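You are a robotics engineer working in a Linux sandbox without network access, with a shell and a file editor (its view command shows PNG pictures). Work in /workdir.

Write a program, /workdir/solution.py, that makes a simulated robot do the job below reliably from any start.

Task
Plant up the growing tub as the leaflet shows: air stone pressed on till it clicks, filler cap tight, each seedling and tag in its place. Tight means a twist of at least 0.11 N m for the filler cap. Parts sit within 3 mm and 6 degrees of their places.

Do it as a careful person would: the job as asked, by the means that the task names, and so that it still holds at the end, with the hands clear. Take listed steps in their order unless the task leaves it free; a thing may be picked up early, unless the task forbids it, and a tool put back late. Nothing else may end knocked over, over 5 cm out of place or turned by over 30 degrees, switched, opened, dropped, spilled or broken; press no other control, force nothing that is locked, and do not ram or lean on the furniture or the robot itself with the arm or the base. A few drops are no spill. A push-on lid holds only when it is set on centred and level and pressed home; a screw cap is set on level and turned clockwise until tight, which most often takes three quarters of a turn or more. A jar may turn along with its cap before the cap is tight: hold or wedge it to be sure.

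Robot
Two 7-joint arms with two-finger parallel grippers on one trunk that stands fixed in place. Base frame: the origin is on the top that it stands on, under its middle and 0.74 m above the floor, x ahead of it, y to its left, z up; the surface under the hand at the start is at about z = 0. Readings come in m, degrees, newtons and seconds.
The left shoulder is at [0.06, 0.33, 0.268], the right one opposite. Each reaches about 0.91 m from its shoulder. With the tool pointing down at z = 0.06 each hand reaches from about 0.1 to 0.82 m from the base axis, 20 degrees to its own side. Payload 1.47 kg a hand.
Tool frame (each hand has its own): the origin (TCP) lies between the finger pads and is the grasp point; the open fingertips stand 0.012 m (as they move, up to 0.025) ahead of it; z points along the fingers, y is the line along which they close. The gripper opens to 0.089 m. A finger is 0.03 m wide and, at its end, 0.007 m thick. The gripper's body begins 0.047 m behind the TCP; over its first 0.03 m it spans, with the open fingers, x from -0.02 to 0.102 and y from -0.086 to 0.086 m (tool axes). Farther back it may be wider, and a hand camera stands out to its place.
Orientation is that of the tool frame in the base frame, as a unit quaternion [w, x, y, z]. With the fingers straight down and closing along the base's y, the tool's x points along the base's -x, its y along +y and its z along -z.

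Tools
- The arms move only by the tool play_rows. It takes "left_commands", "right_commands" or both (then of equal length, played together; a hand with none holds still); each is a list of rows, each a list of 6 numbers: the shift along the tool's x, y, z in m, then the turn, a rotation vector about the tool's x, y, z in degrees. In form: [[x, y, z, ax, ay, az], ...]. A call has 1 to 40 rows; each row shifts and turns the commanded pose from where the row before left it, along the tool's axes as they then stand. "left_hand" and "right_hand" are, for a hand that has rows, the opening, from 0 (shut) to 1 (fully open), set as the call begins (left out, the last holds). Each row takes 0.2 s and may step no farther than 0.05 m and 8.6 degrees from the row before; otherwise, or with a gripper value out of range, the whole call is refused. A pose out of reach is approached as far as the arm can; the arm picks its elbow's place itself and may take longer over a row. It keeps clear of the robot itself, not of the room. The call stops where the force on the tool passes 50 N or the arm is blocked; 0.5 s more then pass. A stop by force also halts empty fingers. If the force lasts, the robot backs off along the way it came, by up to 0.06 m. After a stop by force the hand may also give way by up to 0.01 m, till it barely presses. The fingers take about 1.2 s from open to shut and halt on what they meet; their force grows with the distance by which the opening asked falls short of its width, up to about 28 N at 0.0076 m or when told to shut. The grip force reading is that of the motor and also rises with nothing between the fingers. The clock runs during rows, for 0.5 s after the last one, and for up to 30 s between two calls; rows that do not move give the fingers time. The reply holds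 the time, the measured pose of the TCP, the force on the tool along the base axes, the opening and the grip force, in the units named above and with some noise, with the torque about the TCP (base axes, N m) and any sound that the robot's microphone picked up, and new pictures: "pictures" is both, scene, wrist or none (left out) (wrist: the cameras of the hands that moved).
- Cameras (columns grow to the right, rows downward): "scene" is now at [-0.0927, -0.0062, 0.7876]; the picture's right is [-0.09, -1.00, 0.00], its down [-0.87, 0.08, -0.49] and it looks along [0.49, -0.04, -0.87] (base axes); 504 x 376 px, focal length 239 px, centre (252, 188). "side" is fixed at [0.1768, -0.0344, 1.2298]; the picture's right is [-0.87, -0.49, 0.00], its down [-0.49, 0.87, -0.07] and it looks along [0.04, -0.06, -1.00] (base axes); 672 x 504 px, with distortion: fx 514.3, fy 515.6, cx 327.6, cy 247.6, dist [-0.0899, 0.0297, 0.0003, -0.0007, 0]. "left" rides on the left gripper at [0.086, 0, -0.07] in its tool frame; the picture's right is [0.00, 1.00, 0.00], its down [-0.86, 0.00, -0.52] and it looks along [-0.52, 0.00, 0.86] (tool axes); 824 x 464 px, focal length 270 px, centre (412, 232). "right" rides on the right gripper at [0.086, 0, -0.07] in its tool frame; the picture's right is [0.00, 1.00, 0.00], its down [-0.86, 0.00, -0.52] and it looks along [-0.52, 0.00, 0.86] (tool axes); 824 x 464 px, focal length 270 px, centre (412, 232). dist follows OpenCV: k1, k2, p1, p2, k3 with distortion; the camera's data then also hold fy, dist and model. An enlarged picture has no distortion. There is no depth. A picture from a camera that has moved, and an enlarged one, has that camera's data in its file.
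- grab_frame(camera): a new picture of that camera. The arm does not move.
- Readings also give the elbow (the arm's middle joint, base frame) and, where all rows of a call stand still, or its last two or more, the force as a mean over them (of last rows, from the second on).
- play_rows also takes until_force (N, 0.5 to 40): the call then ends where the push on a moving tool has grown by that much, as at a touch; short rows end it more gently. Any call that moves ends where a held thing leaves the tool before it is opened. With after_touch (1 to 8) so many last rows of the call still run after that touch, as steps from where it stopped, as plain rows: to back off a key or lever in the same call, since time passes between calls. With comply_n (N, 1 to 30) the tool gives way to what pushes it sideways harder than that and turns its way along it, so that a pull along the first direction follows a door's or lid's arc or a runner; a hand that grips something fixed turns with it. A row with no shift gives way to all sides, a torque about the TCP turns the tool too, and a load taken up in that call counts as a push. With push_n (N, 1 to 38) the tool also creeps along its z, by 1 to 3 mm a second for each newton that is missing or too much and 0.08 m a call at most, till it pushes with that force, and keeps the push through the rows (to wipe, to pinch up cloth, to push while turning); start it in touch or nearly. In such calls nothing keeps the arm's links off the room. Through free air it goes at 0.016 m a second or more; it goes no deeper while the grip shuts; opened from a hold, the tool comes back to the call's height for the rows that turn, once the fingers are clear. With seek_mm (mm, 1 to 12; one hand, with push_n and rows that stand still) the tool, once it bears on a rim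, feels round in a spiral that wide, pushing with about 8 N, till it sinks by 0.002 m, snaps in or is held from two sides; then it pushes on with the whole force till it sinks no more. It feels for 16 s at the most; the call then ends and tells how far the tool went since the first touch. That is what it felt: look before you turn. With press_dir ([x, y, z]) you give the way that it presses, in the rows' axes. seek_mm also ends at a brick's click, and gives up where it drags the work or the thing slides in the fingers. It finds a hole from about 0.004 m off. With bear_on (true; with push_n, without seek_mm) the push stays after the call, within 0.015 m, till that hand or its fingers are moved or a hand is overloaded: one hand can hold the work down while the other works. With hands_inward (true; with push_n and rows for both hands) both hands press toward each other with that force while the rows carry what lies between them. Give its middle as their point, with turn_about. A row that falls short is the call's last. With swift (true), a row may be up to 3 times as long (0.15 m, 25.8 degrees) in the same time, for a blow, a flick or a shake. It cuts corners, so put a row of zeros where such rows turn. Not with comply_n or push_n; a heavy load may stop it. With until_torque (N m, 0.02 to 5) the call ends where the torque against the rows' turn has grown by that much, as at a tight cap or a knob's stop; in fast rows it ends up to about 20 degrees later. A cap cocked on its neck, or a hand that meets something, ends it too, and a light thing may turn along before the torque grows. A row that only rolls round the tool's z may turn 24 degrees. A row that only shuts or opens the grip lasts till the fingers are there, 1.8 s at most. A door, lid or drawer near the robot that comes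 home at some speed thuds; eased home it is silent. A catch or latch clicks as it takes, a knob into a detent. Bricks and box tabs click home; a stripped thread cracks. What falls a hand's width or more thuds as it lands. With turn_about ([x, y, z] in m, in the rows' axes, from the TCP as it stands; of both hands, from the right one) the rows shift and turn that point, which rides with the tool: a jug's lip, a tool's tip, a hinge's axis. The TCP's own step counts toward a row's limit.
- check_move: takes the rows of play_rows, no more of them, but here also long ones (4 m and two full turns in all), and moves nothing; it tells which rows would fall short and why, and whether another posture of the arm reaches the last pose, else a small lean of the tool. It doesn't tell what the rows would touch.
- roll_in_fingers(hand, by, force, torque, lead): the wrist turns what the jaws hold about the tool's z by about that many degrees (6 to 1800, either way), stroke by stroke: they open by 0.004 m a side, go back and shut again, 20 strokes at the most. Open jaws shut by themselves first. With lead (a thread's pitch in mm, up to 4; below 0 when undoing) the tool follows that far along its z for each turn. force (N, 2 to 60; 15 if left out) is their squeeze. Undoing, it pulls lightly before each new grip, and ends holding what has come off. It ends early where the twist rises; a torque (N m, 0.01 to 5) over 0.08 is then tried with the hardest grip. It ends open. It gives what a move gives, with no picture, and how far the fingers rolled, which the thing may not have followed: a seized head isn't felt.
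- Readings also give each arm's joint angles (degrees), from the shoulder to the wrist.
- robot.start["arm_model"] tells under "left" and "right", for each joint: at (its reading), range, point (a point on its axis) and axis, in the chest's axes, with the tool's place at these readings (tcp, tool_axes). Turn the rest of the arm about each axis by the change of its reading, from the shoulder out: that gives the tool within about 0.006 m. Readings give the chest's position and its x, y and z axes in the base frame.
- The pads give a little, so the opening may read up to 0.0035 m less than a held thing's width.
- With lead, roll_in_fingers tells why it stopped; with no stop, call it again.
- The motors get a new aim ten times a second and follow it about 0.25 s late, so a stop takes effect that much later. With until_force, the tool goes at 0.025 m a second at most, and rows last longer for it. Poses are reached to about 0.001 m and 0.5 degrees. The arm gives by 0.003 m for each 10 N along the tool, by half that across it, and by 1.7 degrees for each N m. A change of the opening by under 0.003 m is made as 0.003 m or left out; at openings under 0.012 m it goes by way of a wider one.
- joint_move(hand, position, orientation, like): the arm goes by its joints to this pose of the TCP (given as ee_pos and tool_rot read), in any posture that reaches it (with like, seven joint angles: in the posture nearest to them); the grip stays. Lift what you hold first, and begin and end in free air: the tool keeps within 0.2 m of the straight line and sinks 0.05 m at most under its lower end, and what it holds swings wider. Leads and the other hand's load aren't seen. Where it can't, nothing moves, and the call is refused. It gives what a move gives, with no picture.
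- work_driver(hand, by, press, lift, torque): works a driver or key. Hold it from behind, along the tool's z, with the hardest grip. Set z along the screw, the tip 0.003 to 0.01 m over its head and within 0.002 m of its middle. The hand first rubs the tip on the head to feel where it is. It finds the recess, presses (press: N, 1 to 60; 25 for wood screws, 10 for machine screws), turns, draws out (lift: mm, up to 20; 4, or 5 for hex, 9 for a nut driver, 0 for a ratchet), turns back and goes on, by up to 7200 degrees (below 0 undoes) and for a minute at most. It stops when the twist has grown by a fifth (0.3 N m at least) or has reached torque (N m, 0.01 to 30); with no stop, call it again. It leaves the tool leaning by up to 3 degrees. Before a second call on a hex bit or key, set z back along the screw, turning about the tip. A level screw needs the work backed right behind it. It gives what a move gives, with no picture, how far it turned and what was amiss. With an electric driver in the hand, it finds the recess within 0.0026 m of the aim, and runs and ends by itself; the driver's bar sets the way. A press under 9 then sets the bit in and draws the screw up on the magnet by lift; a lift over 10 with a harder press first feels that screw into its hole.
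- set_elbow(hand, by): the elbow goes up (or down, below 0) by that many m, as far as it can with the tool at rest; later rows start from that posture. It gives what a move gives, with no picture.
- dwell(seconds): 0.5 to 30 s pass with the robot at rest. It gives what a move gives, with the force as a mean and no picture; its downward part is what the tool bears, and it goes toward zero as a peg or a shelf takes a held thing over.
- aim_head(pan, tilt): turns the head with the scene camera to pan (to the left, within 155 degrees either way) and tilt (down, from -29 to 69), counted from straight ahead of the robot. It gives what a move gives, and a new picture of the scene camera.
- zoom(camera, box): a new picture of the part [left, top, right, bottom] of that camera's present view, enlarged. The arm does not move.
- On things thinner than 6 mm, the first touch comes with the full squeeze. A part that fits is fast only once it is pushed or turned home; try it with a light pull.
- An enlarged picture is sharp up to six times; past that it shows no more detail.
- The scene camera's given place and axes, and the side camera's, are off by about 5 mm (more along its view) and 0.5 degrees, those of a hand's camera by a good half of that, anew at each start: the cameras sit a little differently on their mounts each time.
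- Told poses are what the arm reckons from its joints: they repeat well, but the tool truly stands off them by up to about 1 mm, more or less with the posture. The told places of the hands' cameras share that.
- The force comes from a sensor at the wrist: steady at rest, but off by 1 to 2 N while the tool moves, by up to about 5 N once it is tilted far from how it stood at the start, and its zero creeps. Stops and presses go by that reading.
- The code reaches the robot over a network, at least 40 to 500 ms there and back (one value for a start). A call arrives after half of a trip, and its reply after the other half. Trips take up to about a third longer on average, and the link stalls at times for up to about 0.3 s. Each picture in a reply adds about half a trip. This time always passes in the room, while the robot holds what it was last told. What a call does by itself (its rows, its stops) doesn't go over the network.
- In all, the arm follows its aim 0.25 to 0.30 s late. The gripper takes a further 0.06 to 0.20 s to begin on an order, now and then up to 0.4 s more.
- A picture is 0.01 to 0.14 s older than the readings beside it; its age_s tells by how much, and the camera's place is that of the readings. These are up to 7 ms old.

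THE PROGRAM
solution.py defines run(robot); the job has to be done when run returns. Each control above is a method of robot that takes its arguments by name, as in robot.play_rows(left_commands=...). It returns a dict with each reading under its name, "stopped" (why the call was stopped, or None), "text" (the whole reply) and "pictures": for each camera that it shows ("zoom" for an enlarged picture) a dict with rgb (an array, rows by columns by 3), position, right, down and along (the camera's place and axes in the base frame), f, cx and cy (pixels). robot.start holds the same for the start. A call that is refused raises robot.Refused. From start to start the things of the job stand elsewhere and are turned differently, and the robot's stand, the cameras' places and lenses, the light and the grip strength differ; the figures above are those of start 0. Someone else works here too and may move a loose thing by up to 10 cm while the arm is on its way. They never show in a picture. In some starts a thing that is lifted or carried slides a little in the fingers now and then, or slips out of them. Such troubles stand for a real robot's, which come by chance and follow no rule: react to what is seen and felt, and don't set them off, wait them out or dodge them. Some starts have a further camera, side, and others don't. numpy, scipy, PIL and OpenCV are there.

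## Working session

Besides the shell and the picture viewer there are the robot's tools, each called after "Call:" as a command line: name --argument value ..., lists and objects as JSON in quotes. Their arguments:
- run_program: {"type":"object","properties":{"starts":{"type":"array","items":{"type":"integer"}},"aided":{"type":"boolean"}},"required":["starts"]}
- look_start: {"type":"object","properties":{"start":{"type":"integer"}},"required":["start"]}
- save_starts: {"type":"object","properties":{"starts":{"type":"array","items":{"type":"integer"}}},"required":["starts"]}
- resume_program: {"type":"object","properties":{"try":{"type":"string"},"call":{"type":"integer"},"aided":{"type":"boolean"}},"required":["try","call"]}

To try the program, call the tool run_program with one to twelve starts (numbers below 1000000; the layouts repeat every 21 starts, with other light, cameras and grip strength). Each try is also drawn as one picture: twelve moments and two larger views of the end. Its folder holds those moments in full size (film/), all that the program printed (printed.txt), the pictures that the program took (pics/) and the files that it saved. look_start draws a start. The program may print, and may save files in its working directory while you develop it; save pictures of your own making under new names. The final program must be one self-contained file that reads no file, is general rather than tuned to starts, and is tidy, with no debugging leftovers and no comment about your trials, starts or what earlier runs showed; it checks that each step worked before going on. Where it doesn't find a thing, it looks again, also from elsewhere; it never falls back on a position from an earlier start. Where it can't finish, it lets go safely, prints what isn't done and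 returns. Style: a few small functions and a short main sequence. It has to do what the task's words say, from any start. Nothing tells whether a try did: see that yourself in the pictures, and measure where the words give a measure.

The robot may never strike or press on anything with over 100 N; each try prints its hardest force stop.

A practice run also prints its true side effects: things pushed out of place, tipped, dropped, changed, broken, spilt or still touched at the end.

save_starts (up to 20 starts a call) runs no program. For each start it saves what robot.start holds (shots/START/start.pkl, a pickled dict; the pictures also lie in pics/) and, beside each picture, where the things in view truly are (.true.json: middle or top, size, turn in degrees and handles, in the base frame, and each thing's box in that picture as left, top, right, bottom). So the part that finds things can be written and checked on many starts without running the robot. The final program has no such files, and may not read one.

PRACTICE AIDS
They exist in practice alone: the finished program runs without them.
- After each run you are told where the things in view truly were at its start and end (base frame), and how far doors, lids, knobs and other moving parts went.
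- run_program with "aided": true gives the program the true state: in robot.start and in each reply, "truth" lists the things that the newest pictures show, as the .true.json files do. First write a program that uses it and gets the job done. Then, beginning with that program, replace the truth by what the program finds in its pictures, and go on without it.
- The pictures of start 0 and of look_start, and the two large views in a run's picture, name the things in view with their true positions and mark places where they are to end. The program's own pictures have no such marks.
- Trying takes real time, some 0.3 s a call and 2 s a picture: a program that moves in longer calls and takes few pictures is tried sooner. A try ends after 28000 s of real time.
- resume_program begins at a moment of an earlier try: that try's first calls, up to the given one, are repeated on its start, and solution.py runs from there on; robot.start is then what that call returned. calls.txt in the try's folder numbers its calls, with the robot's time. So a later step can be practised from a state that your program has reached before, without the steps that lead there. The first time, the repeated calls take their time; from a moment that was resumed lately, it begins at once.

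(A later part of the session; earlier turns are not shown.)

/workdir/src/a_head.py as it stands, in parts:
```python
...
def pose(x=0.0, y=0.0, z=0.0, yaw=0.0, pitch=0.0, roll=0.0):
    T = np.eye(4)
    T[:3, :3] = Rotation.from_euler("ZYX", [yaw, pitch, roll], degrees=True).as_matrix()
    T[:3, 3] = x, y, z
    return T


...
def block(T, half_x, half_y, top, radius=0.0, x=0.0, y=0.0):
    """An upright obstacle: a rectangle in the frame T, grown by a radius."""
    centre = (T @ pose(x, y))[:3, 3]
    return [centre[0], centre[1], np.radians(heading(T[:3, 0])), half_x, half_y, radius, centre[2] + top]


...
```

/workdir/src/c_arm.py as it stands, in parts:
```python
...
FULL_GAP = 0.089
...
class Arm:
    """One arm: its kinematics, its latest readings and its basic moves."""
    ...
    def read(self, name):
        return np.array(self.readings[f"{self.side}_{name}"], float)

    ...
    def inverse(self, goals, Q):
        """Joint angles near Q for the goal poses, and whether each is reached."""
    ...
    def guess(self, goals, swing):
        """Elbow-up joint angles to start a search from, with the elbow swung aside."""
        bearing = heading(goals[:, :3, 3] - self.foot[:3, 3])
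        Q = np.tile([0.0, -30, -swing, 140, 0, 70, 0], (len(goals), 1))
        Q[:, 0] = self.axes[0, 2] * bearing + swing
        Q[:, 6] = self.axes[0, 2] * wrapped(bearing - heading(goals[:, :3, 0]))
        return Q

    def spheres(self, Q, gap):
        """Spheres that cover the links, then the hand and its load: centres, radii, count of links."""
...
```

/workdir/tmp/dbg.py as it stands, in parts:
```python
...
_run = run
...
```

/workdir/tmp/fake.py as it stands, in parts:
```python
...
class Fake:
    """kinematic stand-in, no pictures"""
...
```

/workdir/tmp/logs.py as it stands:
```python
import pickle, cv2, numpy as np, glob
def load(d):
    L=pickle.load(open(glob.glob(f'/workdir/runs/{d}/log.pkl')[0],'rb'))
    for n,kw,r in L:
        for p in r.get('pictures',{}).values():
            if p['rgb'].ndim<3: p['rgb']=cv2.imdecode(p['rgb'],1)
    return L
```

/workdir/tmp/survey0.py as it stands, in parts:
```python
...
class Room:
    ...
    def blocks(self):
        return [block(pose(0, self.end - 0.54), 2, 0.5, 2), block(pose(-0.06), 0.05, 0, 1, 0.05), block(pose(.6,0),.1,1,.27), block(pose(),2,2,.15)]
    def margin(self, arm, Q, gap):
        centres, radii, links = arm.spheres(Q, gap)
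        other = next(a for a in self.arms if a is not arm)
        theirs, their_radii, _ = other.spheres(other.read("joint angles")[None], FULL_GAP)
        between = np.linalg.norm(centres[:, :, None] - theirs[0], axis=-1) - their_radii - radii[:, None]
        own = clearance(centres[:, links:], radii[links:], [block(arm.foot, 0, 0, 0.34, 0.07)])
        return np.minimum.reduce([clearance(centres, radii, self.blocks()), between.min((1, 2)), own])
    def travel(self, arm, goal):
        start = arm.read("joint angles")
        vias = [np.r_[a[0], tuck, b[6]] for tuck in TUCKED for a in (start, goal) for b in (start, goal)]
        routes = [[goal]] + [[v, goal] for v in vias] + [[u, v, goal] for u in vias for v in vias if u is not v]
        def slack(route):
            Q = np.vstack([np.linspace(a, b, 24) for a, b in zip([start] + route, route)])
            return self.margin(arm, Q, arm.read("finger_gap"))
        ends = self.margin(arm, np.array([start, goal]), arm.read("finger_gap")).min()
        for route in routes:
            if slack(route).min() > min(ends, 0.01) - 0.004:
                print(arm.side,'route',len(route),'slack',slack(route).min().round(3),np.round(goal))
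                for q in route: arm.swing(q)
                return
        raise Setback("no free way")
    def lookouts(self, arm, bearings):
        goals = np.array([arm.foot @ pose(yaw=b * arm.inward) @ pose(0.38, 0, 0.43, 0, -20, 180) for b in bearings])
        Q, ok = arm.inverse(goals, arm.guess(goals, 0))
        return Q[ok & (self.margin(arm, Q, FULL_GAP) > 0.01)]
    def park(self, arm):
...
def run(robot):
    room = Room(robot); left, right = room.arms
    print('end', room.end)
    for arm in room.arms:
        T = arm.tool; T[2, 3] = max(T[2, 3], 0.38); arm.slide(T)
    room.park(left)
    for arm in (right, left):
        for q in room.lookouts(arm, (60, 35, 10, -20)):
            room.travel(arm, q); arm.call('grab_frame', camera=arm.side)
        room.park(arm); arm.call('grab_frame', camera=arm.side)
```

View /workdir/tmp/m.png

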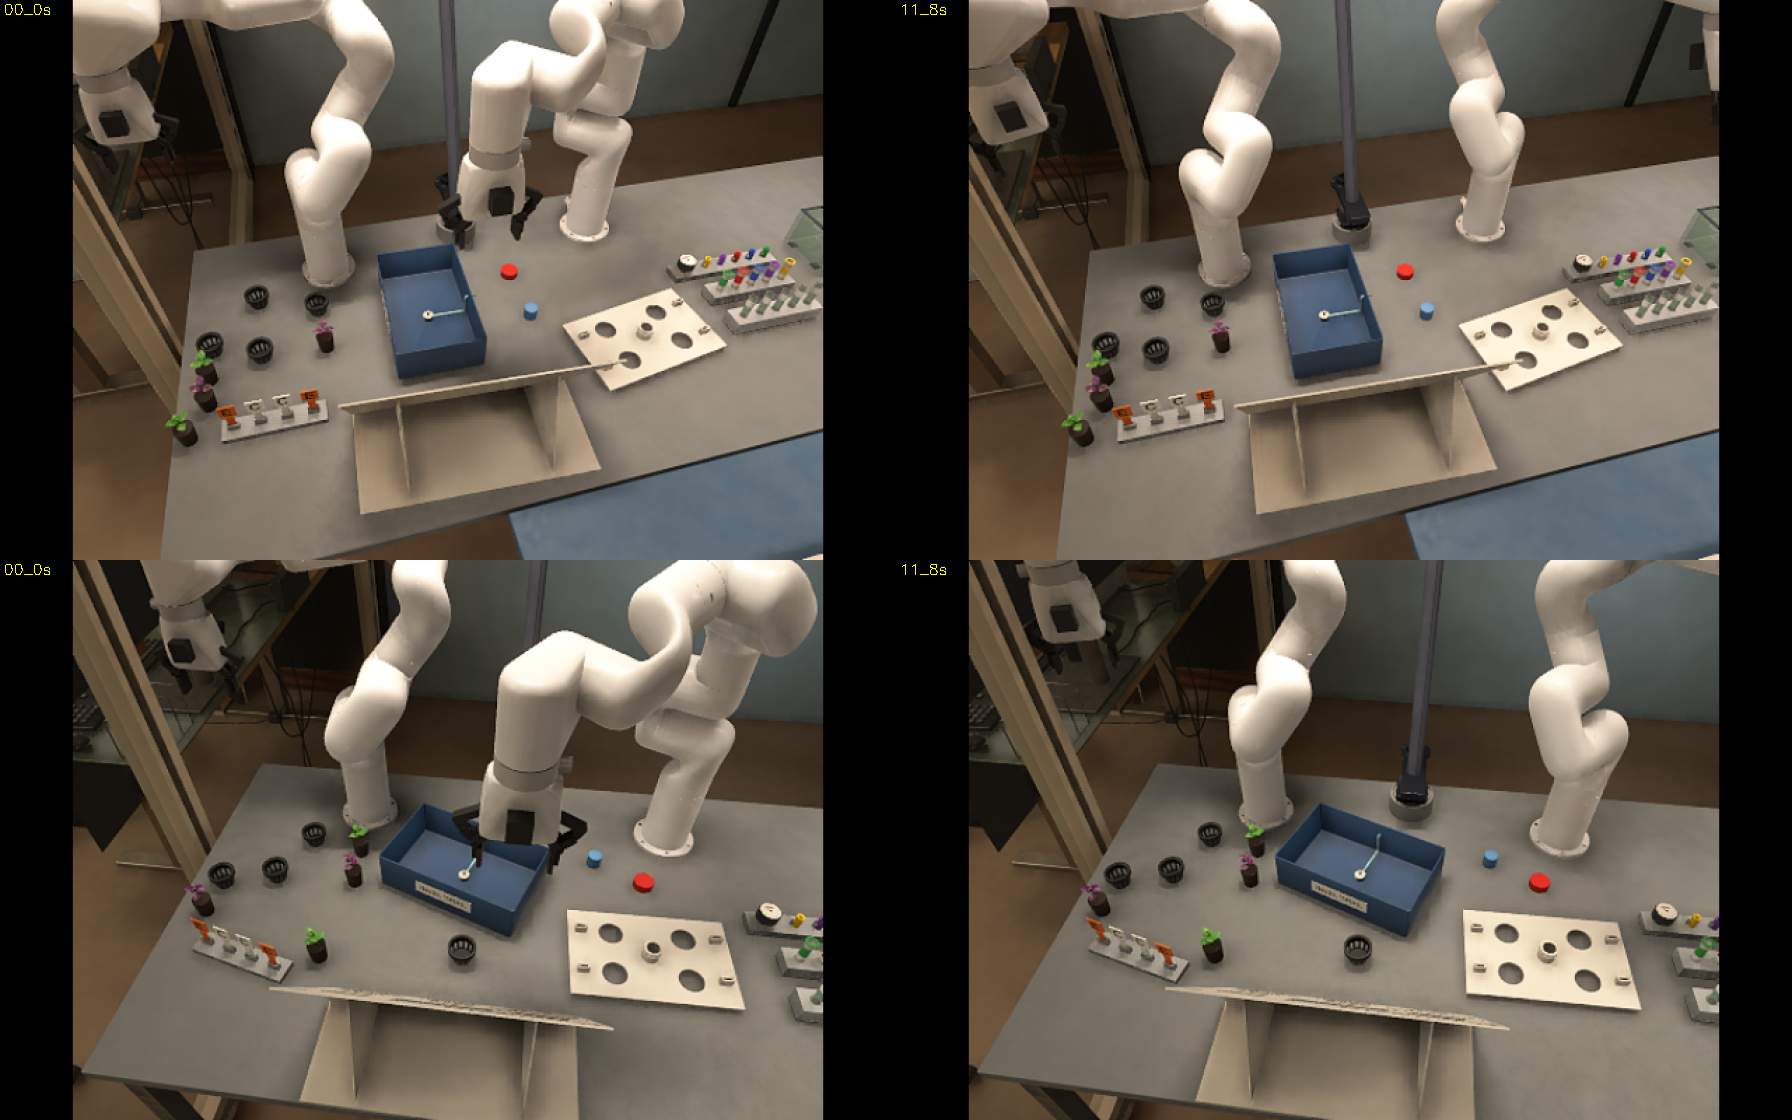

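```bash
cd /workdir; python - <<'EOF'
import sys; sys.path.insert(0,'/workdir/tmp')
from logs import *; from PIL import Image
ims=[]
def pr(v,P):
    d=np.array(P)-v['position']; z=d@v['along']; return np.c_[v['cx']+v['f']*(d@v['right'])/z, v['cy']+v['f']*(d@v['down'])/z],z
for s,k,e in [(5,'right',-.65),(9,'right',-.75),(5,'scene',-.65),(7,'scene',-.85),(0,'scene',-.55),(12,'scene',-.85)]:
    v=pickle.load(open(f'shots/{s}/start.pkl','rb'))['pictures'][k]; sc=824/v['rgb'].shape[1]; im=cv2.resize(v['rgb'],None,fx=sc,fy=sc)
    for x,col in((.1,(255,0,0)),(.2,(0,255,0)),(.3,(0,200,255))):
        uv,z=pr(v,[[x,e-.04,h] for h in np.linspace(-.74,.6,40)]); uv=uv[z>.05]*sc
        cv2.polylines(im,[uv.astype(np.int32)],False,col,1)
    im=np.pad(im,((0,700),(0,0),(0,0)))[:464 if k=='right' else 560]; ims.append(im)
Image.fromarray(np.vstack([np.hstack(ims[i:i+2]) for i in(0,2,4)])).save('tmp/m.png')
EOF
```

```text
(no output)
```

View /workdir/tmp/m.png

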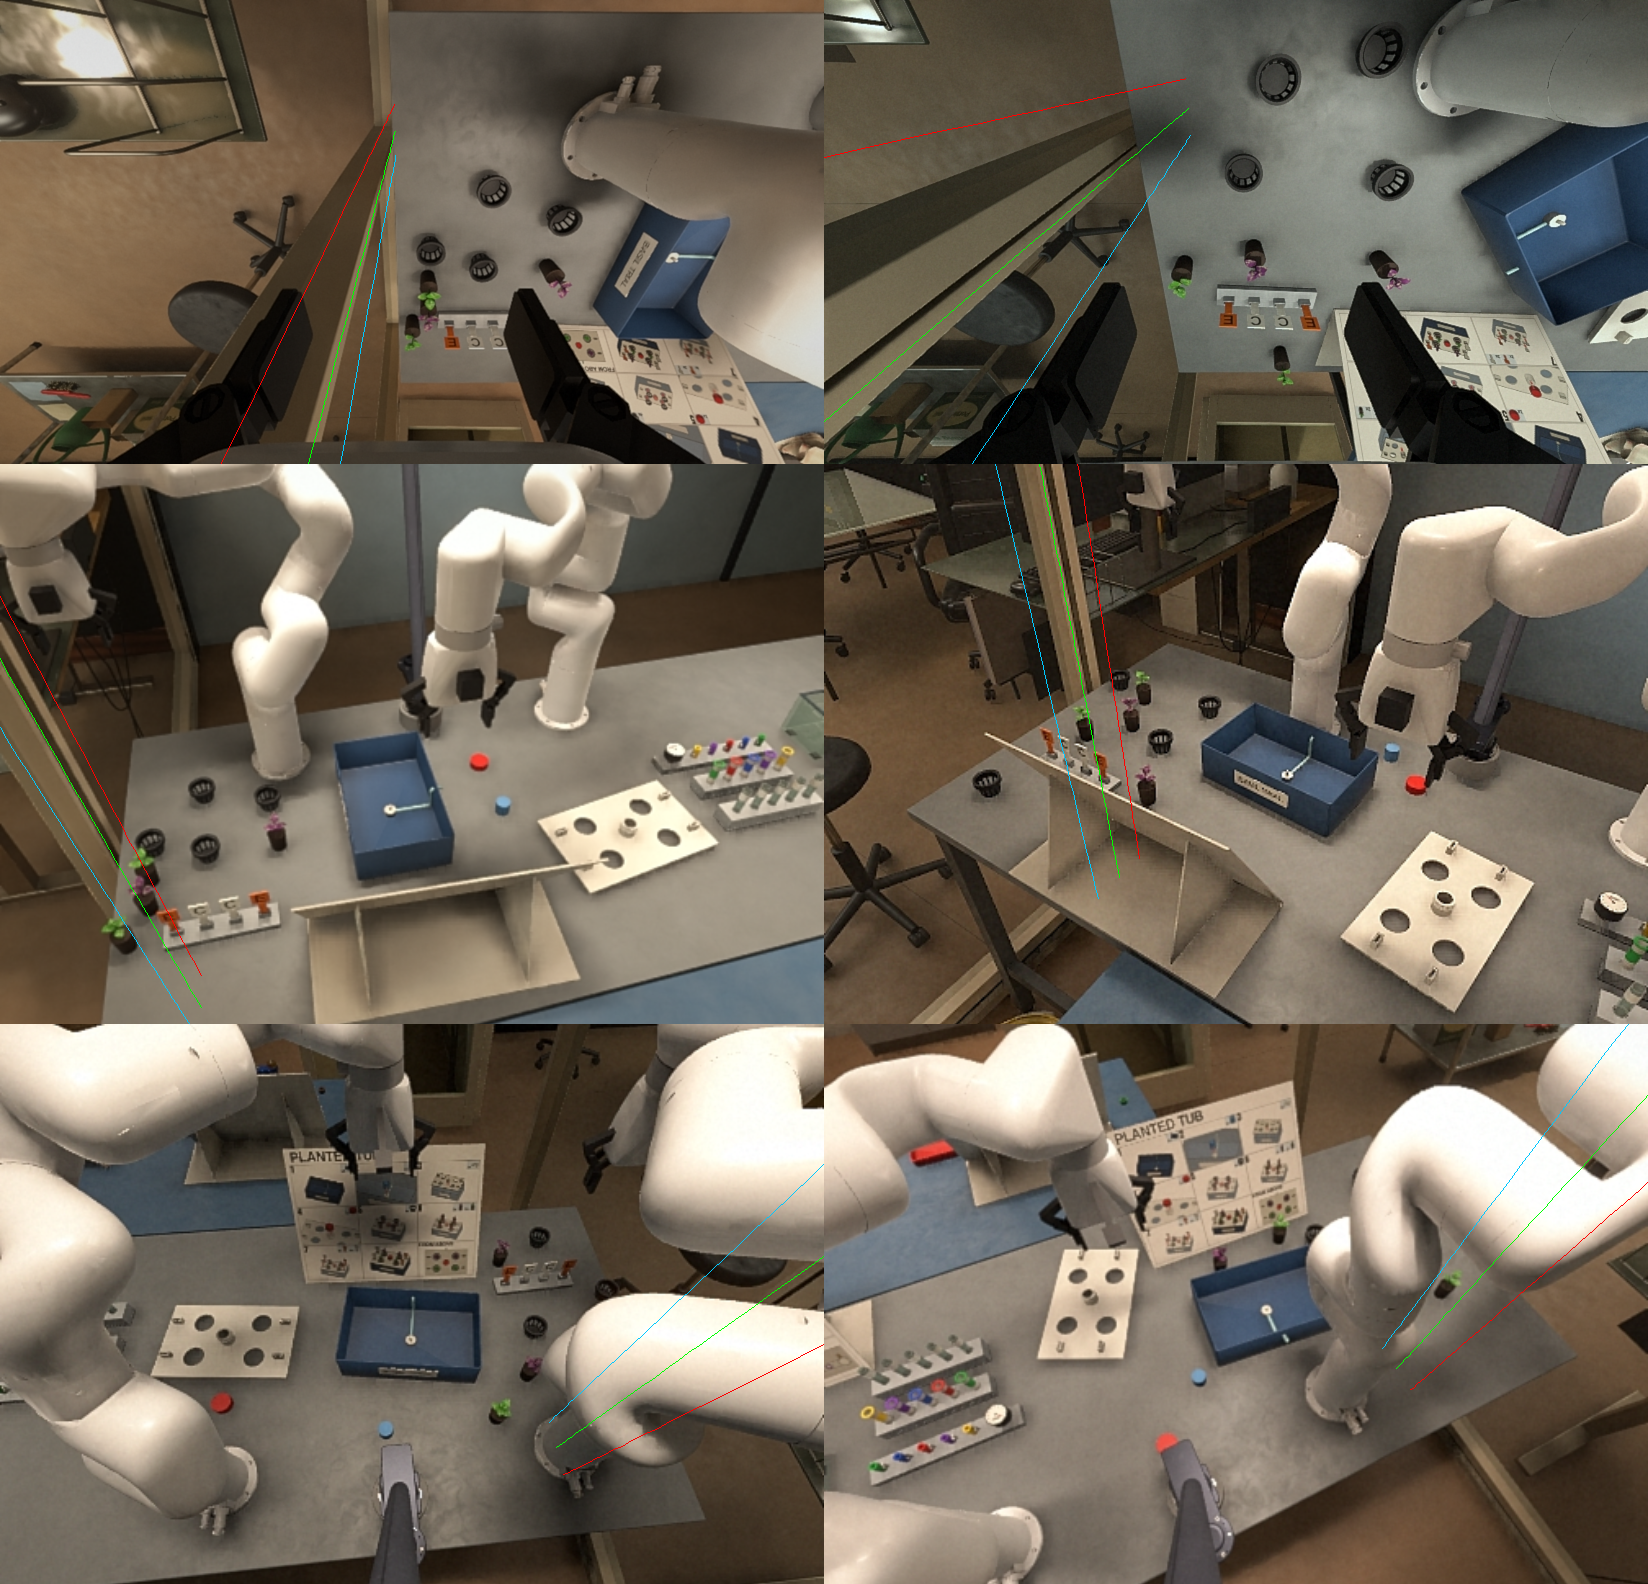

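```bash
cd /workdir; python - <<'EOF'
s=open('tmp/survey0.py').read()
s=s.replace("block(pose(0, self.end - 0.54), 2, 0.5, 2),","block(pose(0, self.end - 0.565), 2, 0.5, 2), block(pose(0.2, self.end - 0.135), 0.07, 0.1, 2),")
s=s.replace("T[2, 3] = max(T[2, 3], 0.38);","T[1:3, 3] = np.maximum(T[1:3, 3], [room.end + 0.1, 0.38]);")
s=s.replace("print(arm.side,'route',len(route),'slack',slack(route).min().round(3),np.round(goal))","pass")
s=s.replace("""        goals = np.array([arm.foot @ pose(yaw=b * arm.inward) @ pose(0.38, 0, 0.43, 0, -20, 180) for b in bearings])
        Q, ok = arm.inverse(goals, arm.guess(goals, 0))
        return Q[ok & (self.margin(arm, Q, FULL_GAP) > 0.01)]""","""        out = []
        for b in bearings:
            goals = np.array([arm.foot @ pose(yaw=b * arm.inward) @ pose(r, 0, 0.43, 0, -lean, 180) for r, lean in ((0.38, 20), (0.42, 10), (0.46, 0))])
            Q, ok = arm.inverse(goals, arm.guess(goals, 0))
            out += list(Q[ok & (self.margin(arm, Q, FULL_GAP) > 0.01)][:1])
        return out""")
s=s.replace("    print('end', room.end)\n","")
open('tmp/survey0.py','w').write(s)
EOF
cat src/a_head.py src/c_arm.py tmp/survey0.py tmp/dbg.py > solution.py
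python - <<'EOF'
import sys; sys.path.insert(0,'/workdir/tmp'); sys.path.insert(0,'/workdir')
import solution as S, fake, time
for n in range(21):
    f=fake.Fake(n,S.Arm); S._run(f); print(n,f.n,end='; ')
EOF
```

```text
0 13; 1 13; 2 13; 3 13; 4 12; 5 13; 6 12; 7 13; 8 13; 9 13; 10 13; 11 13; 12 13; 13 13; 14 13; 15 13; 16 13; 17 12; 18 12; 19 13; 20 12; 
```

Call:
run_program --starts '[5,8,12,13,14,15,16,17,18,19,20]' --aided true

```text
start 5: the program ran to its end; ended at 33 s after 23 calls; force stops 0; side effects: none; picture: runs/012_start5/film.png
truly, at the start (base frame, m): growing tub middle [0.272, -0.127, 0.043], turned -1.0 degrees; tub lid middle [0.434, 0.297, 0.02], turned 99.0 degrees; net pot middle [0.189, -0.366, 0.018], turned 170.0 degrees; green basil seedling middle [0.325, -0.588, 0.039], turned 89.0 degrees; control tag middle [0.451, -0.49, 0.046], turned -90.0 degrees; net pot middle [0.291, -0.487, 0.018], turned 71.0 degrees; green basil seedling middle [0.45, -0.618, 0.039], turned 28.0 degrees; experiment tag middle [0.451, -0.394, 0.046], turned -90.0 degrees; net pot middle [0.136, -0.493, 0.018], turned -14.0 degrees; purple basil seedling middle [0.386, -0.587, 0.039], turned -102.0 degrees; control tag middle [0.451, -0.442, 0.046], turned -90.0 degrees; net pot middle [0.252, -0.586, 0.018], turned 152.0 degrees; purple basil seedling middle [0.299, -0.357, 0.039], turned 86.0 degrees; experiment tag middle [0.451, -0.538, 0.046], turned -90.0 degrees; air stone middle [0.315, 0.087, 0.015], turned 0.0 degrees; filler cap middle [0.179, 0.084, 0.009], turned 102.0 degrees
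truly, at the end (base frame, m): growing tub middle [0.272, -0.127, 0.043], turned -1.0 degrees; tub lid middle [0.434, 0.297, 0.02], turned 99.0 degrees; net pot middle [0.189, -0.366, 0.018], turned 170.0 degrees; green basil seedling middle [0.325, -0.588, 0.039], turned 89.0 degrees; control tag middle [0.451, -0.49, 0.046], turned -90.0 degrees; net pot middle [0.291, -0.487, 0.018], turned 71.0 degrees; green basil seedling middle [0.45, -0.618, 0.039], turned 28.0 degrees; experiment tag middle [0.451, -0.394, 0.046], turned -90.0 degrees; net pot middle [0.136, -0.493, 0.018], turned -14.0 degrees; purple basil seedling middle [0.386, -0.587, 0.039], turned -102.0 degrees; control tag middle [0.451, -0.442, 0.046], turned -90.0 degrees; net pot middle [0.252, -0.586, 0.018], turned 152.0 degrees; purple basil seedling middle [0.299, -0.357, 0.039], turned 86.0 degrees; experiment tag middle [0.451, -0.538, 0.046], turned -90.0 degrees; air stone middle [0.315, 0.087, 0.015], turned 0.0 degrees; filler cap middle [0.179, 0.084, 0.009], turned 102.0 degrees

start 8: the program ran to its end; ended at 30 s after 23 calls; force stops 0; side effects: none; picture: runs/012_start8/film.png
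truly, at the start (base frame, m): growing tub middle [0.228, -0.089, 0.043], turned 69.0 degrees; tub lid middle [0.383, 0.263, 0.02], turned -89.0 degrees; net pot middle [0.421, -0.075, 0.018], turned -92.0 degrees; green basil seedling middle [0.456, -0.334, 0.039], turned -49.0 degrees; control tag middle [0.469, -0.497, 0.046], turned -104.0 degrees; net pot middle [0.306, -0.579, 0.018], turned 159.0 degrees; green basil seedling middle [0.189, -0.319, 0.039], turned -58.0 degrees; experiment tag middle [0.492, -0.404, 0.046], turned -104.0 degrees; net pot middle [0.167, -0.428, 0.018], turned -122.0 degrees; purple basil seedling middle [0.383, -0.584, 0.039], turned 10.0 degrees; control tag middle [0.481, -0.45, 0.046], turned -104.0 degrees; net pot middle [0.278, -0.476, 0.018], turned 152.0 degrees; purple basil seedling middle [0.273, -0.312, 0.039], turned -23.0 degrees; experiment tag middle [0.458, -0.544, 0.046], turned -104.0 degrees; air stone middle [0.156, 0.175, 0.015], turned 108.0 degrees; filler cap middle [0.204, 0.272, 0.009], turned 144.0 degrees
truly, at the end (base frame, m): growing tub middle [0.228, -0.089, 0.043], turned 69.0 degrees; tub lid middle [0.383, 0.263, 0.02], turned -89.0 degrees; net pot middle [0.421, -0.075, 0.018], turned -92.0 degrees; green basil seedling middle [0.456, -0.334, 0.039], turned -49.0 degrees; control tag middle [0.469, -0.497, 0.046], turned -104.0 degrees; net pot middle [0.306, -0.579, 0.018], turned 159.0 degrees; green basil seedling middle [0.189, -0.319, 0.039], turned -58.0 degrees; experiment tag middle [0.492, -0.404, 0.046], turned -104.0 degrees; net pot middle [0.167, -0.428, 0.018], turned -122.0 degrees; purple basil seedling middle [0.383, -0.584, 0.039], turned 10.0 degrees; control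 tag middle [0.481, -0.45, 0.046], turned -104.0 degrees; net pot middle [0.278, -0.476, 0.018], turned 152.0 degrees; purple basil seedling middle [0.273, -0.312, 0.039], turned -23.0 degrees; experiment tag middle [0.458, -0.544, 0.046], turned -104.0 degrees; air stone middle [0.156, 0.175, 0.015], turned 108.0 degrees; filler cap middle [0.204, 0.272, 0.009], turned 144.0 degrees

start 12: the program ran to its end; ended at 33 s after 23 calls; force stops 0; side effects: none; picture: runs/012_start12/film.png
truly, at the start (base frame, m): growing tub middle [0.278, -0.286, 0.043], turned 85.0 degrees; tub lid middle [0.479, 0.06, 0.02], turned 155.0 degrees; net pot middle [0.422, -0.49, 0.018], turned 28.0 degrees; green basil seedling middle [0.461, -0.41, 0.039], turned 61.0 degrees; control tag middle [0.416, -0.68, 0.046], turned -82.0 degrees; net pot middle [0.274, -0.508, 0.018], turned -11.0 degrees; green basil seedling middle [0.161, -0.675, 0.039], turned -160.0 degrees; experiment tag middle [0.403, -0.585, 0.046], turned -82.0 degrees; net pot middle [0.15, -0.493, 0.018], turned 95.0 degrees; purple basil seedling middle [0.325, -0.691, 0.039], turned 145.0 degrees; control tag middle [0.41, -0.633, 0.046], turned -82.0 degrees; net pot middle [0.544, -0.706, 0.018], turned 38.0 degrees; purple basil seedling middle [0.437, -0.241, 0.039], turned -172.0 degrees; experiment tag middle [0.423, -0.728, 0.046], turned -82.0 degrees; air stone middle [0.201, -0.089, 0.015], turned 20.0 degrees; filler cap middle [0.103, 0.017, 0.009], turned -92.0 degrees
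truly, at the end (base frame, m): growing tub middle [0.278, -0.286, 0.043], turned 85.0 degrees; tub lid middle [0.479, 0.06, 0.02], turned 155.0 degrees; net pot middle [0.422, -0.49, 0.018], turned 28.0 degrees; green basil seedling middle [0.461, -0.41, 0.039], turned 61.0 degrees; control tag middle [0.416, -0.68, 0.046], turned -82.0 degrees; net pot middle [0.274, -0.508, 0.018], turned -11.0 degrees; green basil seedling middle [0.161, -0.675, 0.039], turned -160.0 degrees; experiment tag middle [0.403, -0.585, 0.046], turned -82.0 degrees; net pot middle [0.15, -0.493, 0.018], turned 95.0 degrees; purple basil seedling middle [0.325, -0.691, 0.039], turned 145.0 degrees; control tag middle [0.41, -0.633, 0.046], turned -82.0 degrees; net pot middle [0.544, -0.706, 0.018], turned 38.0 degrees; purple basil seedling middle [0.437, -0.241, 0.039], turned -172.0 degrees; experiment tag middle [0.423, -0.728, 0.046], turned -82.0 degrees; air stone middle [0.201, -0.089, 0.015], turned 20.0 degrees; filler cap middle [0.103, 0.017, 0.009], turned -92.0 degrees

start 13: the program ran to its end; ended at 27 s after 23 calls; force stops 0; side effects: none; picture: runs/012_start13/film.png
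truly, at the start (base frame, m): growing tub middle [0.308, -0.01, 0.043], turned -90.0 degrees; tub lid middle [0.345, 0.363, 0.02], turned -4.0 degrees; net pot middle [0.148, -0.109, 0.018], turned 145.0 degrees; green basil seedling middle [0.375, -0.295, 0.039], turned -10.0 degrees; control tag middle [0.528, -0.386, 0.046], turned -91.0 degrees; net pot middle [0.182, -0.248, 0.018], turned -167.0 degrees; green basil seedling middle [0.179, -0.468, 0.039], turned 80.0 degrees; experiment tag middle [0.53, -0.29, 0.046], turned -91.0 degrees; net pot middle [0.375, -0.475, 0.018], turned -72.0 degrees; purple basil seedling middle [0.25, -0.422, 0.039], turned -159.0 degrees; control tag middle [0.529, -0.338, 0.046], turned -91.0 degrees; net pot middle [0.282, -0.232, 0.018], turned -94.0 degrees; purple basil seedling middle [0.3, -0.329, 0.039], turned -133.0 degrees; experiment tag middle [0.527, -0.434, 0.046], turned -91.0 degrees; air stone middle [0.229, 0.219, 0.015], turned 76.0 degrees; filler cap middle [0.344, 0.218, 0.009], turned 23.0 degrees
truly, at the end (base frame, m): growing tub middle [0.308, -0.01, 0.043], turned -90.0 degrees; tub lid middle [0.345, 0.363, 0.02], turned -4.0 degrees; net pot middle [0.148, -0.109, 0.018], turned 145.0 degrees; green basil seedling middle [0.375, -0.295, 0.039], turned -10.0 degrees; control tag middle [0.528, -0.386, 0.046], turned -91.0 degrees; net pot middle [0.182, -0.248, 0.018], turned -167.0 degrees; green basil seedling middle [0.179, -0.468, 0.039], turned 80.0 degrees; experiment tag middle [0.53, -0.29, 0.046], turned -91.0 degrees; net pot middle [0.375, -0.475, 0.018], turned -72.0 degrees; purple basil seedling middle [0.25, -0.422, 0.039], turned -159.0 degrees; control tag middle [0.529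, -0.338, 0.046], turned -91.0 degrees; net pot middle [0.282, -0.232, 0.018], turned -94.0 degrees; purple basil seedling middle [0.3, -0.329, 0.039], turned -133.0 degrees; experiment tag middle [0.527, -0.434, 0.046], turned -91.0 degrees; air stone middle [0.229, 0.219, 0.015], turned 76.0 degrees; filler cap middle [0.344, 0.218, 0.009], turned 23.0 degrees

start 14: the program ran to its end; ended at 28 s after 23 calls; force stops 0; side effects: none; picture: runs/012_start14/film.png
truly, at the start (base frame, m): growing tub middle [0.346, -0.177, 0.043], turned -80.0 degrees; tub lid middle [0.333, 0.22, 0.02], turned -10.0 degrees; net pot middle [0.557, -0.568, 0.018], turned 102.0 degrees; green basil seedling middle [0.281, -0.376, 0.039], turned -164.0 degrees; control tag middle [0.465, -0.577, 0.046], turned -90.0 degrees; net pot middle [0.056, -0.579, 0.018], turned 66.0 degrees; green basil seedling middle [0.173, -0.46, 0.039], turned 70.0 degrees; experiment tag middle [0.465, -0.481, 0.046], turned -90.0 degrees; net pot middle [0.308, -0.648, 0.018], turned -28.0 degrees; purple basil seedling middle [0.371, -0.492, 0.039], turned 78.0 degrees; control tag middle [0.465, -0.529, 0.046], turned -90.0 degrees; net pot middle [0.194, -0.684, 0.018], turned 154.0 degrees; purple basil seedling middle [0.185, -0.281, 0.039], turned -90.0 degrees; experiment tag middle [0.466, -0.625, 0.046], turned -90.0 degrees; air stone middle [0.401, 0.036, 0.015], turned -23.0 degrees; filler cap middle [0.149, -0.181, 0.009], turned -59.0 degrees
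truly, at the end (base frame, m): growing tub middle [0.346, -0.177, 0.043], turned -80.0 degrees; tub lid middle [0.333, 0.22, 0.02], turned -10.0 degrees; net pot middle [0.557, -0.568, 0.018], turned 102.0 degrees; green basil seedling middle [0.281, -0.376, 0.039], turned -164.0 degrees; control tag middle [0.465, -0.577, 0.046], turned -90.0 degrees; net pot middle [0.056, -0.579, 0.018], turned 66.0 degrees; green basil seedling middle [0.173, -0.46, 0.039], turned 70.0 degrees; experiment tag middle [0.465, -0.481, 0.046], turned -90.0 degrees; net pot middle [0.308, -0.648, 0.018], turned -28.0 degrees; purple basil seedling middle [0.371, -0.492, 0.039], turned 78.0 degrees; control tag middle [0.465, -0.529, 0.046], turned -90.0 degrees; net pot middle [0.194, -0.684, 0.018], turned 154.0 degrees; purple basil seedling middle [0.185, -0.281, 0.039], turned -90.0 degrees; experiment tag middle [0.466, -0.625, 0.046], turned -90.0 degrees; air stone middle [0.401, 0.036, 0.015], turned -23.0 degrees; filler cap middle [0.149, -0.181, 0.009], turned -59.0 degrees

start 15: the program ran to its end; ended at 31 s after 23 calls; force stops 0; side effects: none; picture: runs/012_start15/film.png
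truly, at the start (base frame, m): growing tub middle [0.288, -0.039, 0.043], turned -70.0 degrees; tub lid middle [0.401, 0.395, 0.02], turned 175.0 degrees; net pot middle [0.221, -0.425, 0.018], turned -104.0 degrees; green basil seedling middle [0.034, -0.191, 0.039], turned 109.0 degrees; control tag middle [0.473, -0.362, 0.046], turned -79.0 degrees; net pot middle [0.313, -0.347, 0.018], turned 4.0 degrees; green basil seedling middle [0.245, -0.336, 0.039], turned -37.0 degrees; experiment tag middle [0.455, -0.268, 0.046], turned -79.0 degrees; net pot middle [0.089, -0.488, 0.018], turned -76.0 degrees; purple basil seedling middle [0.582, -0.352, 0.039], turned -136.0 degrees; control tag middle [0.464, -0.315, 0.046], turned -79.0 degrees; net pot middle [0.347, -0.475, 0.018], turned 8.0 degrees; purple basil seedling middle [0.306, -0.264, 0.039], turned -29.0 degrees; experiment tag middle [0.482, -0.409, 0.046], turned -79.0 degrees; air stone middle [0.204, 0.234, 0.015], turned 77.0 degrees; filler cap middle [0.358, 0.229, 0.009], turned -87.0 degrees
truly, at the end (base frame, m): growing tub middle [0.288, -0.039, 0.043], turned -70.0 degrees; tub lid middle [0.401, 0.395, 0.02], turned 175.0 degrees; net pot middle [0.221, -0.425, 0.018], turned -104.0 degrees; green basil seedling middle [0.034, -0.191, 0.039], turned 109.0 degrees; control tag middle [0.473, -0.362, 0.046], turned -79.0 degrees; net pot middle [0.313, -0.347, 0.018], turned 4.0 degrees; green basil seedling middle [0.245, -0.336, 0.039], turned -37.0 degrees; experiment tag middle [0.455, -0.268, 0.046], turned -79.0 degrees; net pot middle [0.089, -0.488, 0.018], turned -76.0 degrees; purple basil seedling middle [0.582, -0.352, 0.039], turned -136.0 degrees; control tag middle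 [0.464, -0.315, 0.046], turned -79.0 degrees; net pot middle [0.347, -0.475, 0.018], turned 8.0 degrees; purple basil seedling middle [0.306, -0.264, 0.039], turned -29.0 degrees; experiment tag middle [0.482, -0.409, 0.046], turned -79.0 degrees; air stone middle [0.204, 0.234, 0.015], turned 77.0 degrees; filler cap middle [0.358, 0.229, 0.009], turned -87.0 degrees

start 16: the program ran to its end; ended at 27 s after 23 calls; force stops 0; side effects: none; picture: runs/012_start16/film.png
truly, at the start (base frame, m): growing tub middle [0.206, 0.039, 0.043], turned 89.0 degrees; tub lid middle [0.455, 0.367, 0.02], turned 12.0 degrees; net pot middle [0.169, -0.412, 0.018], turned 131.0 degrees; green basil seedling middle [0.437, 0.062, 0.039], turned -138.0 degrees; control tag middle [0.37, -0.39, 0.046], turned -64.0 degrees; net pot middle [0.192, -0.263, 0.018], turned 8.0 degrees; green basil seedling middle [0.464, -0.261, 0.039], turned 42.0 degrees; experiment tag middle [0.328, -0.304, 0.046], turned -64.0 degrees; net pot middle [0.484, -0.349, 0.018], turned -38.0 degrees; purple basil seedling middle [0.403, -0.099, 0.039], turned 140.0 degrees; control tag middle [0.349, -0.347, 0.046], turned -64.0 degrees; net pot middle [0.292, -0.207, 0.018], turned -49.0 degrees; purple basil seedling middle [0.243, -0.325, 0.039], turned 92.0 degrees; experiment tag middle [0.391, -0.433, 0.046], turned -64.0 degrees; air stone middle [0.417, 0.12, 0.015], turned -75.0 degrees; filler cap middle [0.208, 0.241, 0.009], turned -44.0 degrees
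truly, at the end (base frame, m): growing tub middle [0.206, 0.039, 0.043], turned 89.0 degrees; tub lid middle [0.455, 0.367, 0.02], turned 12.0 degrees; net pot middle [0.169, -0.412, 0.018], turned 131.0 degrees; green basil seedling middle [0.437, 0.062, 0.039], turned -138.0 degrees; control tag middle [0.37, -0.39, 0.046], turned -64.0 degrees; net pot middle [0.192, -0.263, 0.018], turned 8.0 degrees; green basil seedling middle [0.464, -0.261, 0.039], turned 42.0 degrees; experiment tag middle [0.328, -0.304, 0.046], turned -64.0 degrees; net pot middle [0.484, -0.349, 0.018], turned -38.0 degrees; purple basil seedling middle [0.403, -0.099, 0.039], turned 140.0 degrees; control tag middle [0.349, -0.347, 0.046], turned -64.0 degrees; net pot middle [0.292, -0.207, 0.018], turned -49.0 degrees; purple basil seedling middle [0.243, -0.325, 0.039], turned 92.0 degrees; experiment tag middle [0.391, -0.433, 0.046], turned -64.0 degrees; air stone middle [0.417, 0.12, 0.015], turned -75.0 degrees; filler cap middle [0.208, 0.241, 0.009], turned -44.0 degrees

start 17: the program ran to its end; ended at 31 s after 21 calls; force stops 0; side effects: none; picture: runs/012_start17/film.png
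truly, at the start (base frame, m): growing tub middle [0.238, 0.083, 0.043], turned 82.0 degrees; tub lid middle [0.476, 0.506, 0.02], turned 169.0 degrees; net pot middle [0.29, -0.347, 0.018], turned -112.0 degrees; green basil seedling middle [0.452, -0.391, 0.039], turned -53.0 degrees; control tag middle [0.461, -0.213, 0.046], turned -95.0 degrees; net pot middle [0.256, -0.154, 0.018], turned -170.0 degrees; green basil seedling middle [0.61, -0.137, 0.039], turned -121.0 degrees; experiment tag middle [0.469, -0.117, 0.046], turned -95.0 degrees; net pot middle [0.644, -0.231, 0.018], turned -167.0 degrees; purple basil seedling middle [0.251, -0.233, 0.039], turned -117.0 degrees; control tag middle [0.465, -0.165, 0.046], turned -95.0 degrees; net pot middle [0.115, -0.198, 0.018], turned 72.0 degrees; purple basil seedling middle [0.166, -0.292, 0.039], turned -66.0 degrees; experiment tag middle [0.457, -0.26, 0.046], turned -95.0 degrees; air stone middle [0.419, 0.064, 0.015], turned 102.0 degrees; filler cap middle [0.294, 0.283, 0.009], turned 113.0 degrees
truly, at the end (base frame, m): growing tub middle [0.238, 0.083, 0.043], turned 82.0 degrees; tub lid middle [0.476, 0.506, 0.02], turned 169.0 degrees; net pot middle [0.29, -0.347, 0.018], turned -112.0 degrees; green basil seedling middle [0.452, -0.391, 0.039], turned -53.0 degrees; control tag middle [0.461, -0.213, 0.046], turned -95.0 degrees; net pot middle [0.256, -0.154, 0.018], turned -170.0 degrees; green basil seedling middle [0.61, -0.137, 0.039], turned -121.0 degrees; experiment tag middle [0.469, -0.117, 0.046], turned -95.0 degrees; net pot middle [0.644, -0.231, 0.018], turned -167.0 degrees; purple basil seedling middle [0.251, -0.233, 0.039], turned -117.0 degrees; control tag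 middle [0.465, -0.165, 0.046], turned -95.0 degrees; net pot middle [0.115, -0.198, 0.018], turned 72.0 degrees; purple basil seedling middle [0.166, -0.292, 0.039], turned -66.0 degrees; experiment tag middle [0.457, -0.26, 0.046], turned -95.0 degrees; air stone middle [0.419, 0.064, 0.015], turned 102.0 degrees; filler cap middle [0.294, 0.283, 0.009], turned 113.0 degrees

start 18: the program ran to its end; ended at 30 s after 21 calls; force stops 0; side effects: none; picture: runs/012_start18/film.png
truly, at the start (base frame, m): growing tub middle [0.317, 0.083, 0.043], turned -90.0 degrees; tub lid middle [0.347, 0.461, 0.02], turned 4.0 degrees; net pot middle [0.549, -0.204, 0.018], turned 38.0 degrees; green basil seedling middle [0.137, -0.033, 0.039], turned 158.0 degrees; control tag middle [0.446, -0.308, 0.046], turned -86.0 degrees; net pot middle [0.337, -0.142, 0.018], turned -176.0 degrees; green basil seedling middle [0.245, -0.401, 0.039], turned -72.0 degrees; experiment tag middle [0.438, -0.213, 0.046], turned -86.0 degrees; net pot middle [0.087, -0.156, 0.018], turned -49.0 degrees; purple basil seedling middle [0.469, -0.069, 0.039], turned 46.0 degrees; control tag middle [0.442, -0.26, 0.046], turned -86.0 degrees; net pot middle [0.176, -0.182, 0.018], turned 26.0 degrees; purple basil seedling middle [0.633, -0.167, 0.039], turned -21.0 degrees; experiment tag middle [0.449, -0.356, 0.046], turned -86.0 degrees; air stone middle [0.465, 0.25, 0.015], turned 77.0 degrees; filler cap middle [0.186, 0.302, 0.009], turned -75.0 degrees
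truly, at the end (base frame, m): growing tub middle [0.317, 0.083, 0.043], turned -90.0 degrees; tub lid middle [0.347, 0.461, 0.02], turned 4.0 degrees; net pot middle [0.549, -0.204, 0.018], turned 38.0 degrees; green basil seedling middle [0.137, -0.033, 0.039], turned 158.0 degrees; control tag middle [0.446, -0.308, 0.046], turned -86.0 degrees; net pot middle [0.337, -0.142, 0.018], turned -176.0 degrees; green basil seedling middle [0.245, -0.401, 0.039], turned -72.0 degrees; experiment tag middle [0.438, -0.213, 0.046], turned -86.0 degrees; net pot middle [0.087, -0.156, 0.018], turned -49.0 degrees; purple basil seedling middle [0.469, -0.069, 0.039], turned 46.0 degrees; control tag middle [0.442, -0.26, 0.046], turned -86.0 degrees; net pot middle [0.176, -0.182, 0.018], turned 26.0 degrees; purple basil seedling middle [0.633, -0.167, 0.039], turned -21.0 degrees; experiment tag middle [0.449, -0.356, 0.046], turned -86.0 degrees; air stone middle [0.465, 0.25, 0.015], turned 77.0 degrees; filler cap middle [0.186, 0.302, 0.009], turned -75.0 degrees

start 19: the program ran to its end; ended at 32 s after 23 calls; force stops 0; side effects: none; picture: runs/012_start19/film.png
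truly, at the start (base frame, m): growing tub middle [0.308, -0.31, 0.043], turned -90.0 degrees; tub lid middle [0.503, 0.06, 0.02], turned -12.0 degrees; net pot middle [0.455, -0.267, 0.018], turned 128.0 degrees; green basil seedling middle [0.602, -0.604, 0.039], turned -17.0 degrees; control tag middle [0.348, -0.64, 0.046], turned -115.0 degrees; net pot middle [0.132, -0.449, 0.018], turned 175.0 degrees; green basil seedling middle [0.305, -0.769, 0.039], turned 114.0 degrees; experiment tag middle [0.388, -0.553, 0.046], turned -115.0 degrees; net pot middle [0.1, -0.536, 0.018], turned 169.0 degrees; purple basil seedling middle [0.093, -0.652, 0.039], turned -108.0 degrees; control tag middle [0.368, -0.596, 0.046], turned -115.0 degrees; net pot middle [0.229, -0.64, 0.018], turned 22.0 degrees; purple basil seedling middle [0.575, -0.785, 0.039], turned 48.0 degrees; experiment tag middle [0.327, -0.683, 0.046], turned -115.0 degrees; air stone middle [0.152, -0.205, 0.015], turned 72.0 degrees; filler cap middle [0.188, 0.071, 0.009], turned 166.0 degrees
truly, at the end (base frame, m): growing tub middle [0.308, -0.31, 0.043], turned -90.0 degrees; tub lid middle [0.503, 0.06, 0.02], turned -12.0 degrees; net pot middle [0.455, -0.267, 0.018], turned 128.0 degrees; green basil seedling middle [0.602, -0.604, 0.039], turned -17.0 degrees; control tag middle [0.348, -0.64, 0.046], turned -115.0 degrees; net pot middle [0.132, -0.449, 0.018], turned 175.0 degrees; green basil seedling middle [0.305, -0.769, 0.039], turned 114.0 degrees; experiment tag middle [0.388, -0.553, 0.046], turned -115.0 degrees; net pot middle [0.1, -0.536, 0.018], turned 169.0 degrees; purple basil seedling middle [0.093, -0.652, 0.039], turned -108.0 degrees; control tag middle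 [0.368, -0.596, 0.046], turned -115.0 degrees; net pot middle [0.229, -0.64, 0.018], turned 22.0 degrees; purple basil seedling middle [0.575, -0.785, 0.039], turned 48.0 degrees; experiment tag middle [0.327, -0.683, 0.046], turned -115.0 degrees; air stone middle [0.152, -0.205, 0.015], turned 72.0 degrees; filler cap middle [0.188, 0.071, 0.009], turned 166.0 degrees

start 20: the program ran to its end; ended at 31 s after 21 calls; force stops 0; side effects: none; picture: runs/012_start20/film.png
truly, at the start (base frame, m): growing tub middle [0.294, 0.115, 0.043], turned 3.0 degrees; tub lid middle [0.451, 0.509, 0.02], turned 74.0 degrees; net pot middle [0.38, -0.276, 0.018], turned -1.0 degrees; green basil seedling middle [0.224, -0.144, 0.039], turned 160.0 degrees; control tag middle [0.468, -0.262, 0.046], turned -86.0 degrees; net pot middle [0.308, -0.364, 0.018], turned -145.0 degrees; green basil seedling middle [0.125, -0.241, 0.039], turned -131.0 degrees; experiment tag middle [0.462, -0.166, 0.046], turned -86.0 degrees; net pot middle [0.07, -0.088, 0.018], turned 164.0 degrees; purple basil seedling middle [0.267, -0.265, 0.039], turned 100.0 degrees; control tag middle [0.465, -0.214, 0.046], turned -86.0 degrees; net pot middle [0.635, -0.225, 0.018], turned -19.0 degrees; purple basil seedling middle [0.268, -0.059, 0.039], turned -138.0 degrees; experiment tag middle [0.472, -0.31, 0.046], turned -86.0 degrees; air stone middle [0.406, 0.304, 0.015], turned 43.0 degrees; filler cap middle [0.186, 0.43, 0.009], turned -23.0 degrees
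truly, at the end (base frame, m): growing tub middle [0.294, 0.115, 0.043], turned 3.0 degrees; tub lid middle [0.451, 0.509, 0.02], turned 74.0 degrees; net pot middle [0.38, -0.276, 0.018], turned -1.0 degrees; green basil seedling middle [0.224, -0.144, 0.039], turned 160.0 degrees; control tag middle [0.468, -0.262, 0.046], turned -86.0 degrees; net pot middle [0.308, -0.364, 0.018], turned -145.0 degrees; green basil seedling middle [0.125, -0.241, 0.039], turned -131.0 degrees; experiment tag middle [0.462, -0.166, 0.046], turned -86.0 degrees; net pot middle [0.07, -0.088, 0.018], turned 164.0 degrees; purple basil seedling middle [0.267, -0.265, 0.039], turned 100.0 degrees; control tag middle [0.465, -0.214, 0.046], turned -86.0 degrees; net pot middle [0.635, -0.225, 0.018], turned -19.0 degrees; purple basil seedling middle [0.268, -0.059, 0.039], turned -138.0 degrees; experiment tag middle [0.472, -0.31, 0.046], turned -86.0 degrees; air stone middle [0.406, 0.304, 0.015], turned 43.0 degrees; filler cap middle [0.186, 0.43, 0.009], turned -23.0 degrees
```

```bash
cd /workdir; cat > src/d_view.py <<'EOF'


# ---------------------------------------------------------------- pictures

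class View:
    """One picture of a hand camera, with what the robot itself hides in it."""

    def __init__(self, arm, picture, robot_spheres):
        self.arm, self.spheres = arm, robot_spheres
        self.rgb = cv2.GaussianBlur(picture["rgb"].astype(np.float32), (0, 0), 0.8) + 6
        self.told = pose(*picture["position"])
        self.told[:3, :3] = np.array([picture["right"], picture["down"], picture["along"]]).T
        self.focal, self.centre = picture["f"], np.array([picture["cx"], picture["cy"]]) - 0.5

    def project(self, points, mount=None):
        camera = self.told @ pose(*(self.arm.mount if mount is None else mount))
        local = (points - camera[:3, 3]) @ camera[:3, :3]
        return local[..., :2] / local[..., 2:].clip(1e-3) * self.focal + self.centre

    def hidden(self, points):
        rays = points - self.told[:3, 3]
        length = np.linalg.norm(rays, axis=-1, keepdims=True)
        centres = self.spheres[:, :3] - self.told[:3, 3]
        along = (rays / length).astype(np.float32) @ centres.T.astype(np.float32)
        pierced = (centres ** 2).sum(1) - along ** 2 < self.spheres[:, 3] ** 2
        return (pierced & (along > 0) & (along < length)).any(-1)

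    def sample(self, pixels):
        pixels = pixels.astype(np.float32)
        return cv2.remap(self.rgb, pixels[..., 0], pixels[..., 1], cv2.INTER_LINEAR, borderValue=(np.nan,) * 3)

    def colours(self, points):
        """Log colours, relative to the bench's grey, at a 2-D array of points; NaN where unseen."""
        seen = self.sample(self.project(points))
        seen[self.hidden(points)] = np.nan
        return np.log(seen / self.arm.grey)


def grid(centre, half_x, half_y, z, step):
    xs, ys = (c + np.arange(-half, half + step / 2, step) for c, half in zip(centre, (half_x, half_y)))
    return np.stack(np.meshgrid(xs, ys, [z], indexing="ij"), -1)[:, :, 0]
EOF
cat > tmp/sv.py <<'EOF'
import sys,types,glob,warnings; sys.path.insert(0,'/workdir/tmp'); warnings.simplefilter('ignore')
from logs import *; from truths import truth; from PIL import Image
for f in ('a_head','c_arm','d_view'): exec(open(f'/workdir/src/{f}.py').read())
def robot_spheres(arms,own):
    out=[]
    for a in arms:
        c,r,n=a.spheres(a.read('joint angles')[None],a.read('finger_gap')); s=np.c_[c[0],r]
        if a is own: s=s[n:-4]
        out+=[s,[[*a.foot[:2,3],z,0.064] for z in (0.03,0.08,0.13,0.18,0.23)]]
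    return np.vstack(out)
def survey(s):
    L=load(sorted(glob.glob(f'/workdir/runs/01[12]_start{s}'))[-1].split('/')[-1]); st=L[0][2]; rd=dict(st)
    arms=[Arm(types.SimpleNamespace(start=st),h,rd) for h in('left','right')]; V=[]
    for a in arms: a.grey=np.ones(3)
    for n,kw,r in L:
        rd.update(r)
        for a in arms:
            if a.side in r.get('pictures',{}): V.append(View(a,r['pictures'][a.side],robot_spheres(arms,a)))
    for a in arms:
        c=np.concatenate([v.colours(grid((.25,a.foot[1,3]*.3),.2,.33,0,.01)).reshape(-1,3) for v in V if v.arm is a]); a.grey=np.exp(np.nanmedian(c,0))
    tr={}
    for n,kw,r in L:
        for t in r.get('truth',[]): tr[(t['name'],tuple(np.round(t['centre'],2)))]=t
    return arms,V,list(tr.values())
if __name__=='__main__':
    arms,V,tr=survey(int(sys.argv[1])); ims=[]
    for v in V[2:]:
        im=(v.rgb-6).clip(0,255).astype(np.uint8); u=np.stack(np.meshgrid(np.arange(824),np.arange(464)),-1)
        d=np.dstack([(u-v.centre)/v.focal,np.ones((464,824))])@v.told[:3,:3].T; P=v.told[:3,3]+d*(-v.told[2,3]/d[...,2].clip(None,-.1))[...,None]
        m=v.hidden(P[::2,::2]); im=im[::2,::2].copy(); im[m]=im[m]*.6+np.array([0,100,0]); ims.append(im)
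    while len(ims)%4: ims.append(ims[0]*0)
    Image.fromarray(np.vstack([np.hstack(ims[i:i+4]) for i in range(0,len(ims),4)])).save('/workdir/tmp/m.png'); print([a.grey for a in arms],{t['name'] for t in tr})
EOF
python tmp/sv.py 19
```

```text
[array([150.70199585, 141.88876343, 126.21974182]), array([124.35784107, 118.07777404, 112.84416948])] {'green basil seedling', 'purple basil seedling', 'tub lid', 'filler cap', 'growing tub', 'net pot', 'air stone', 'control tag', 'experiment tag'}
```

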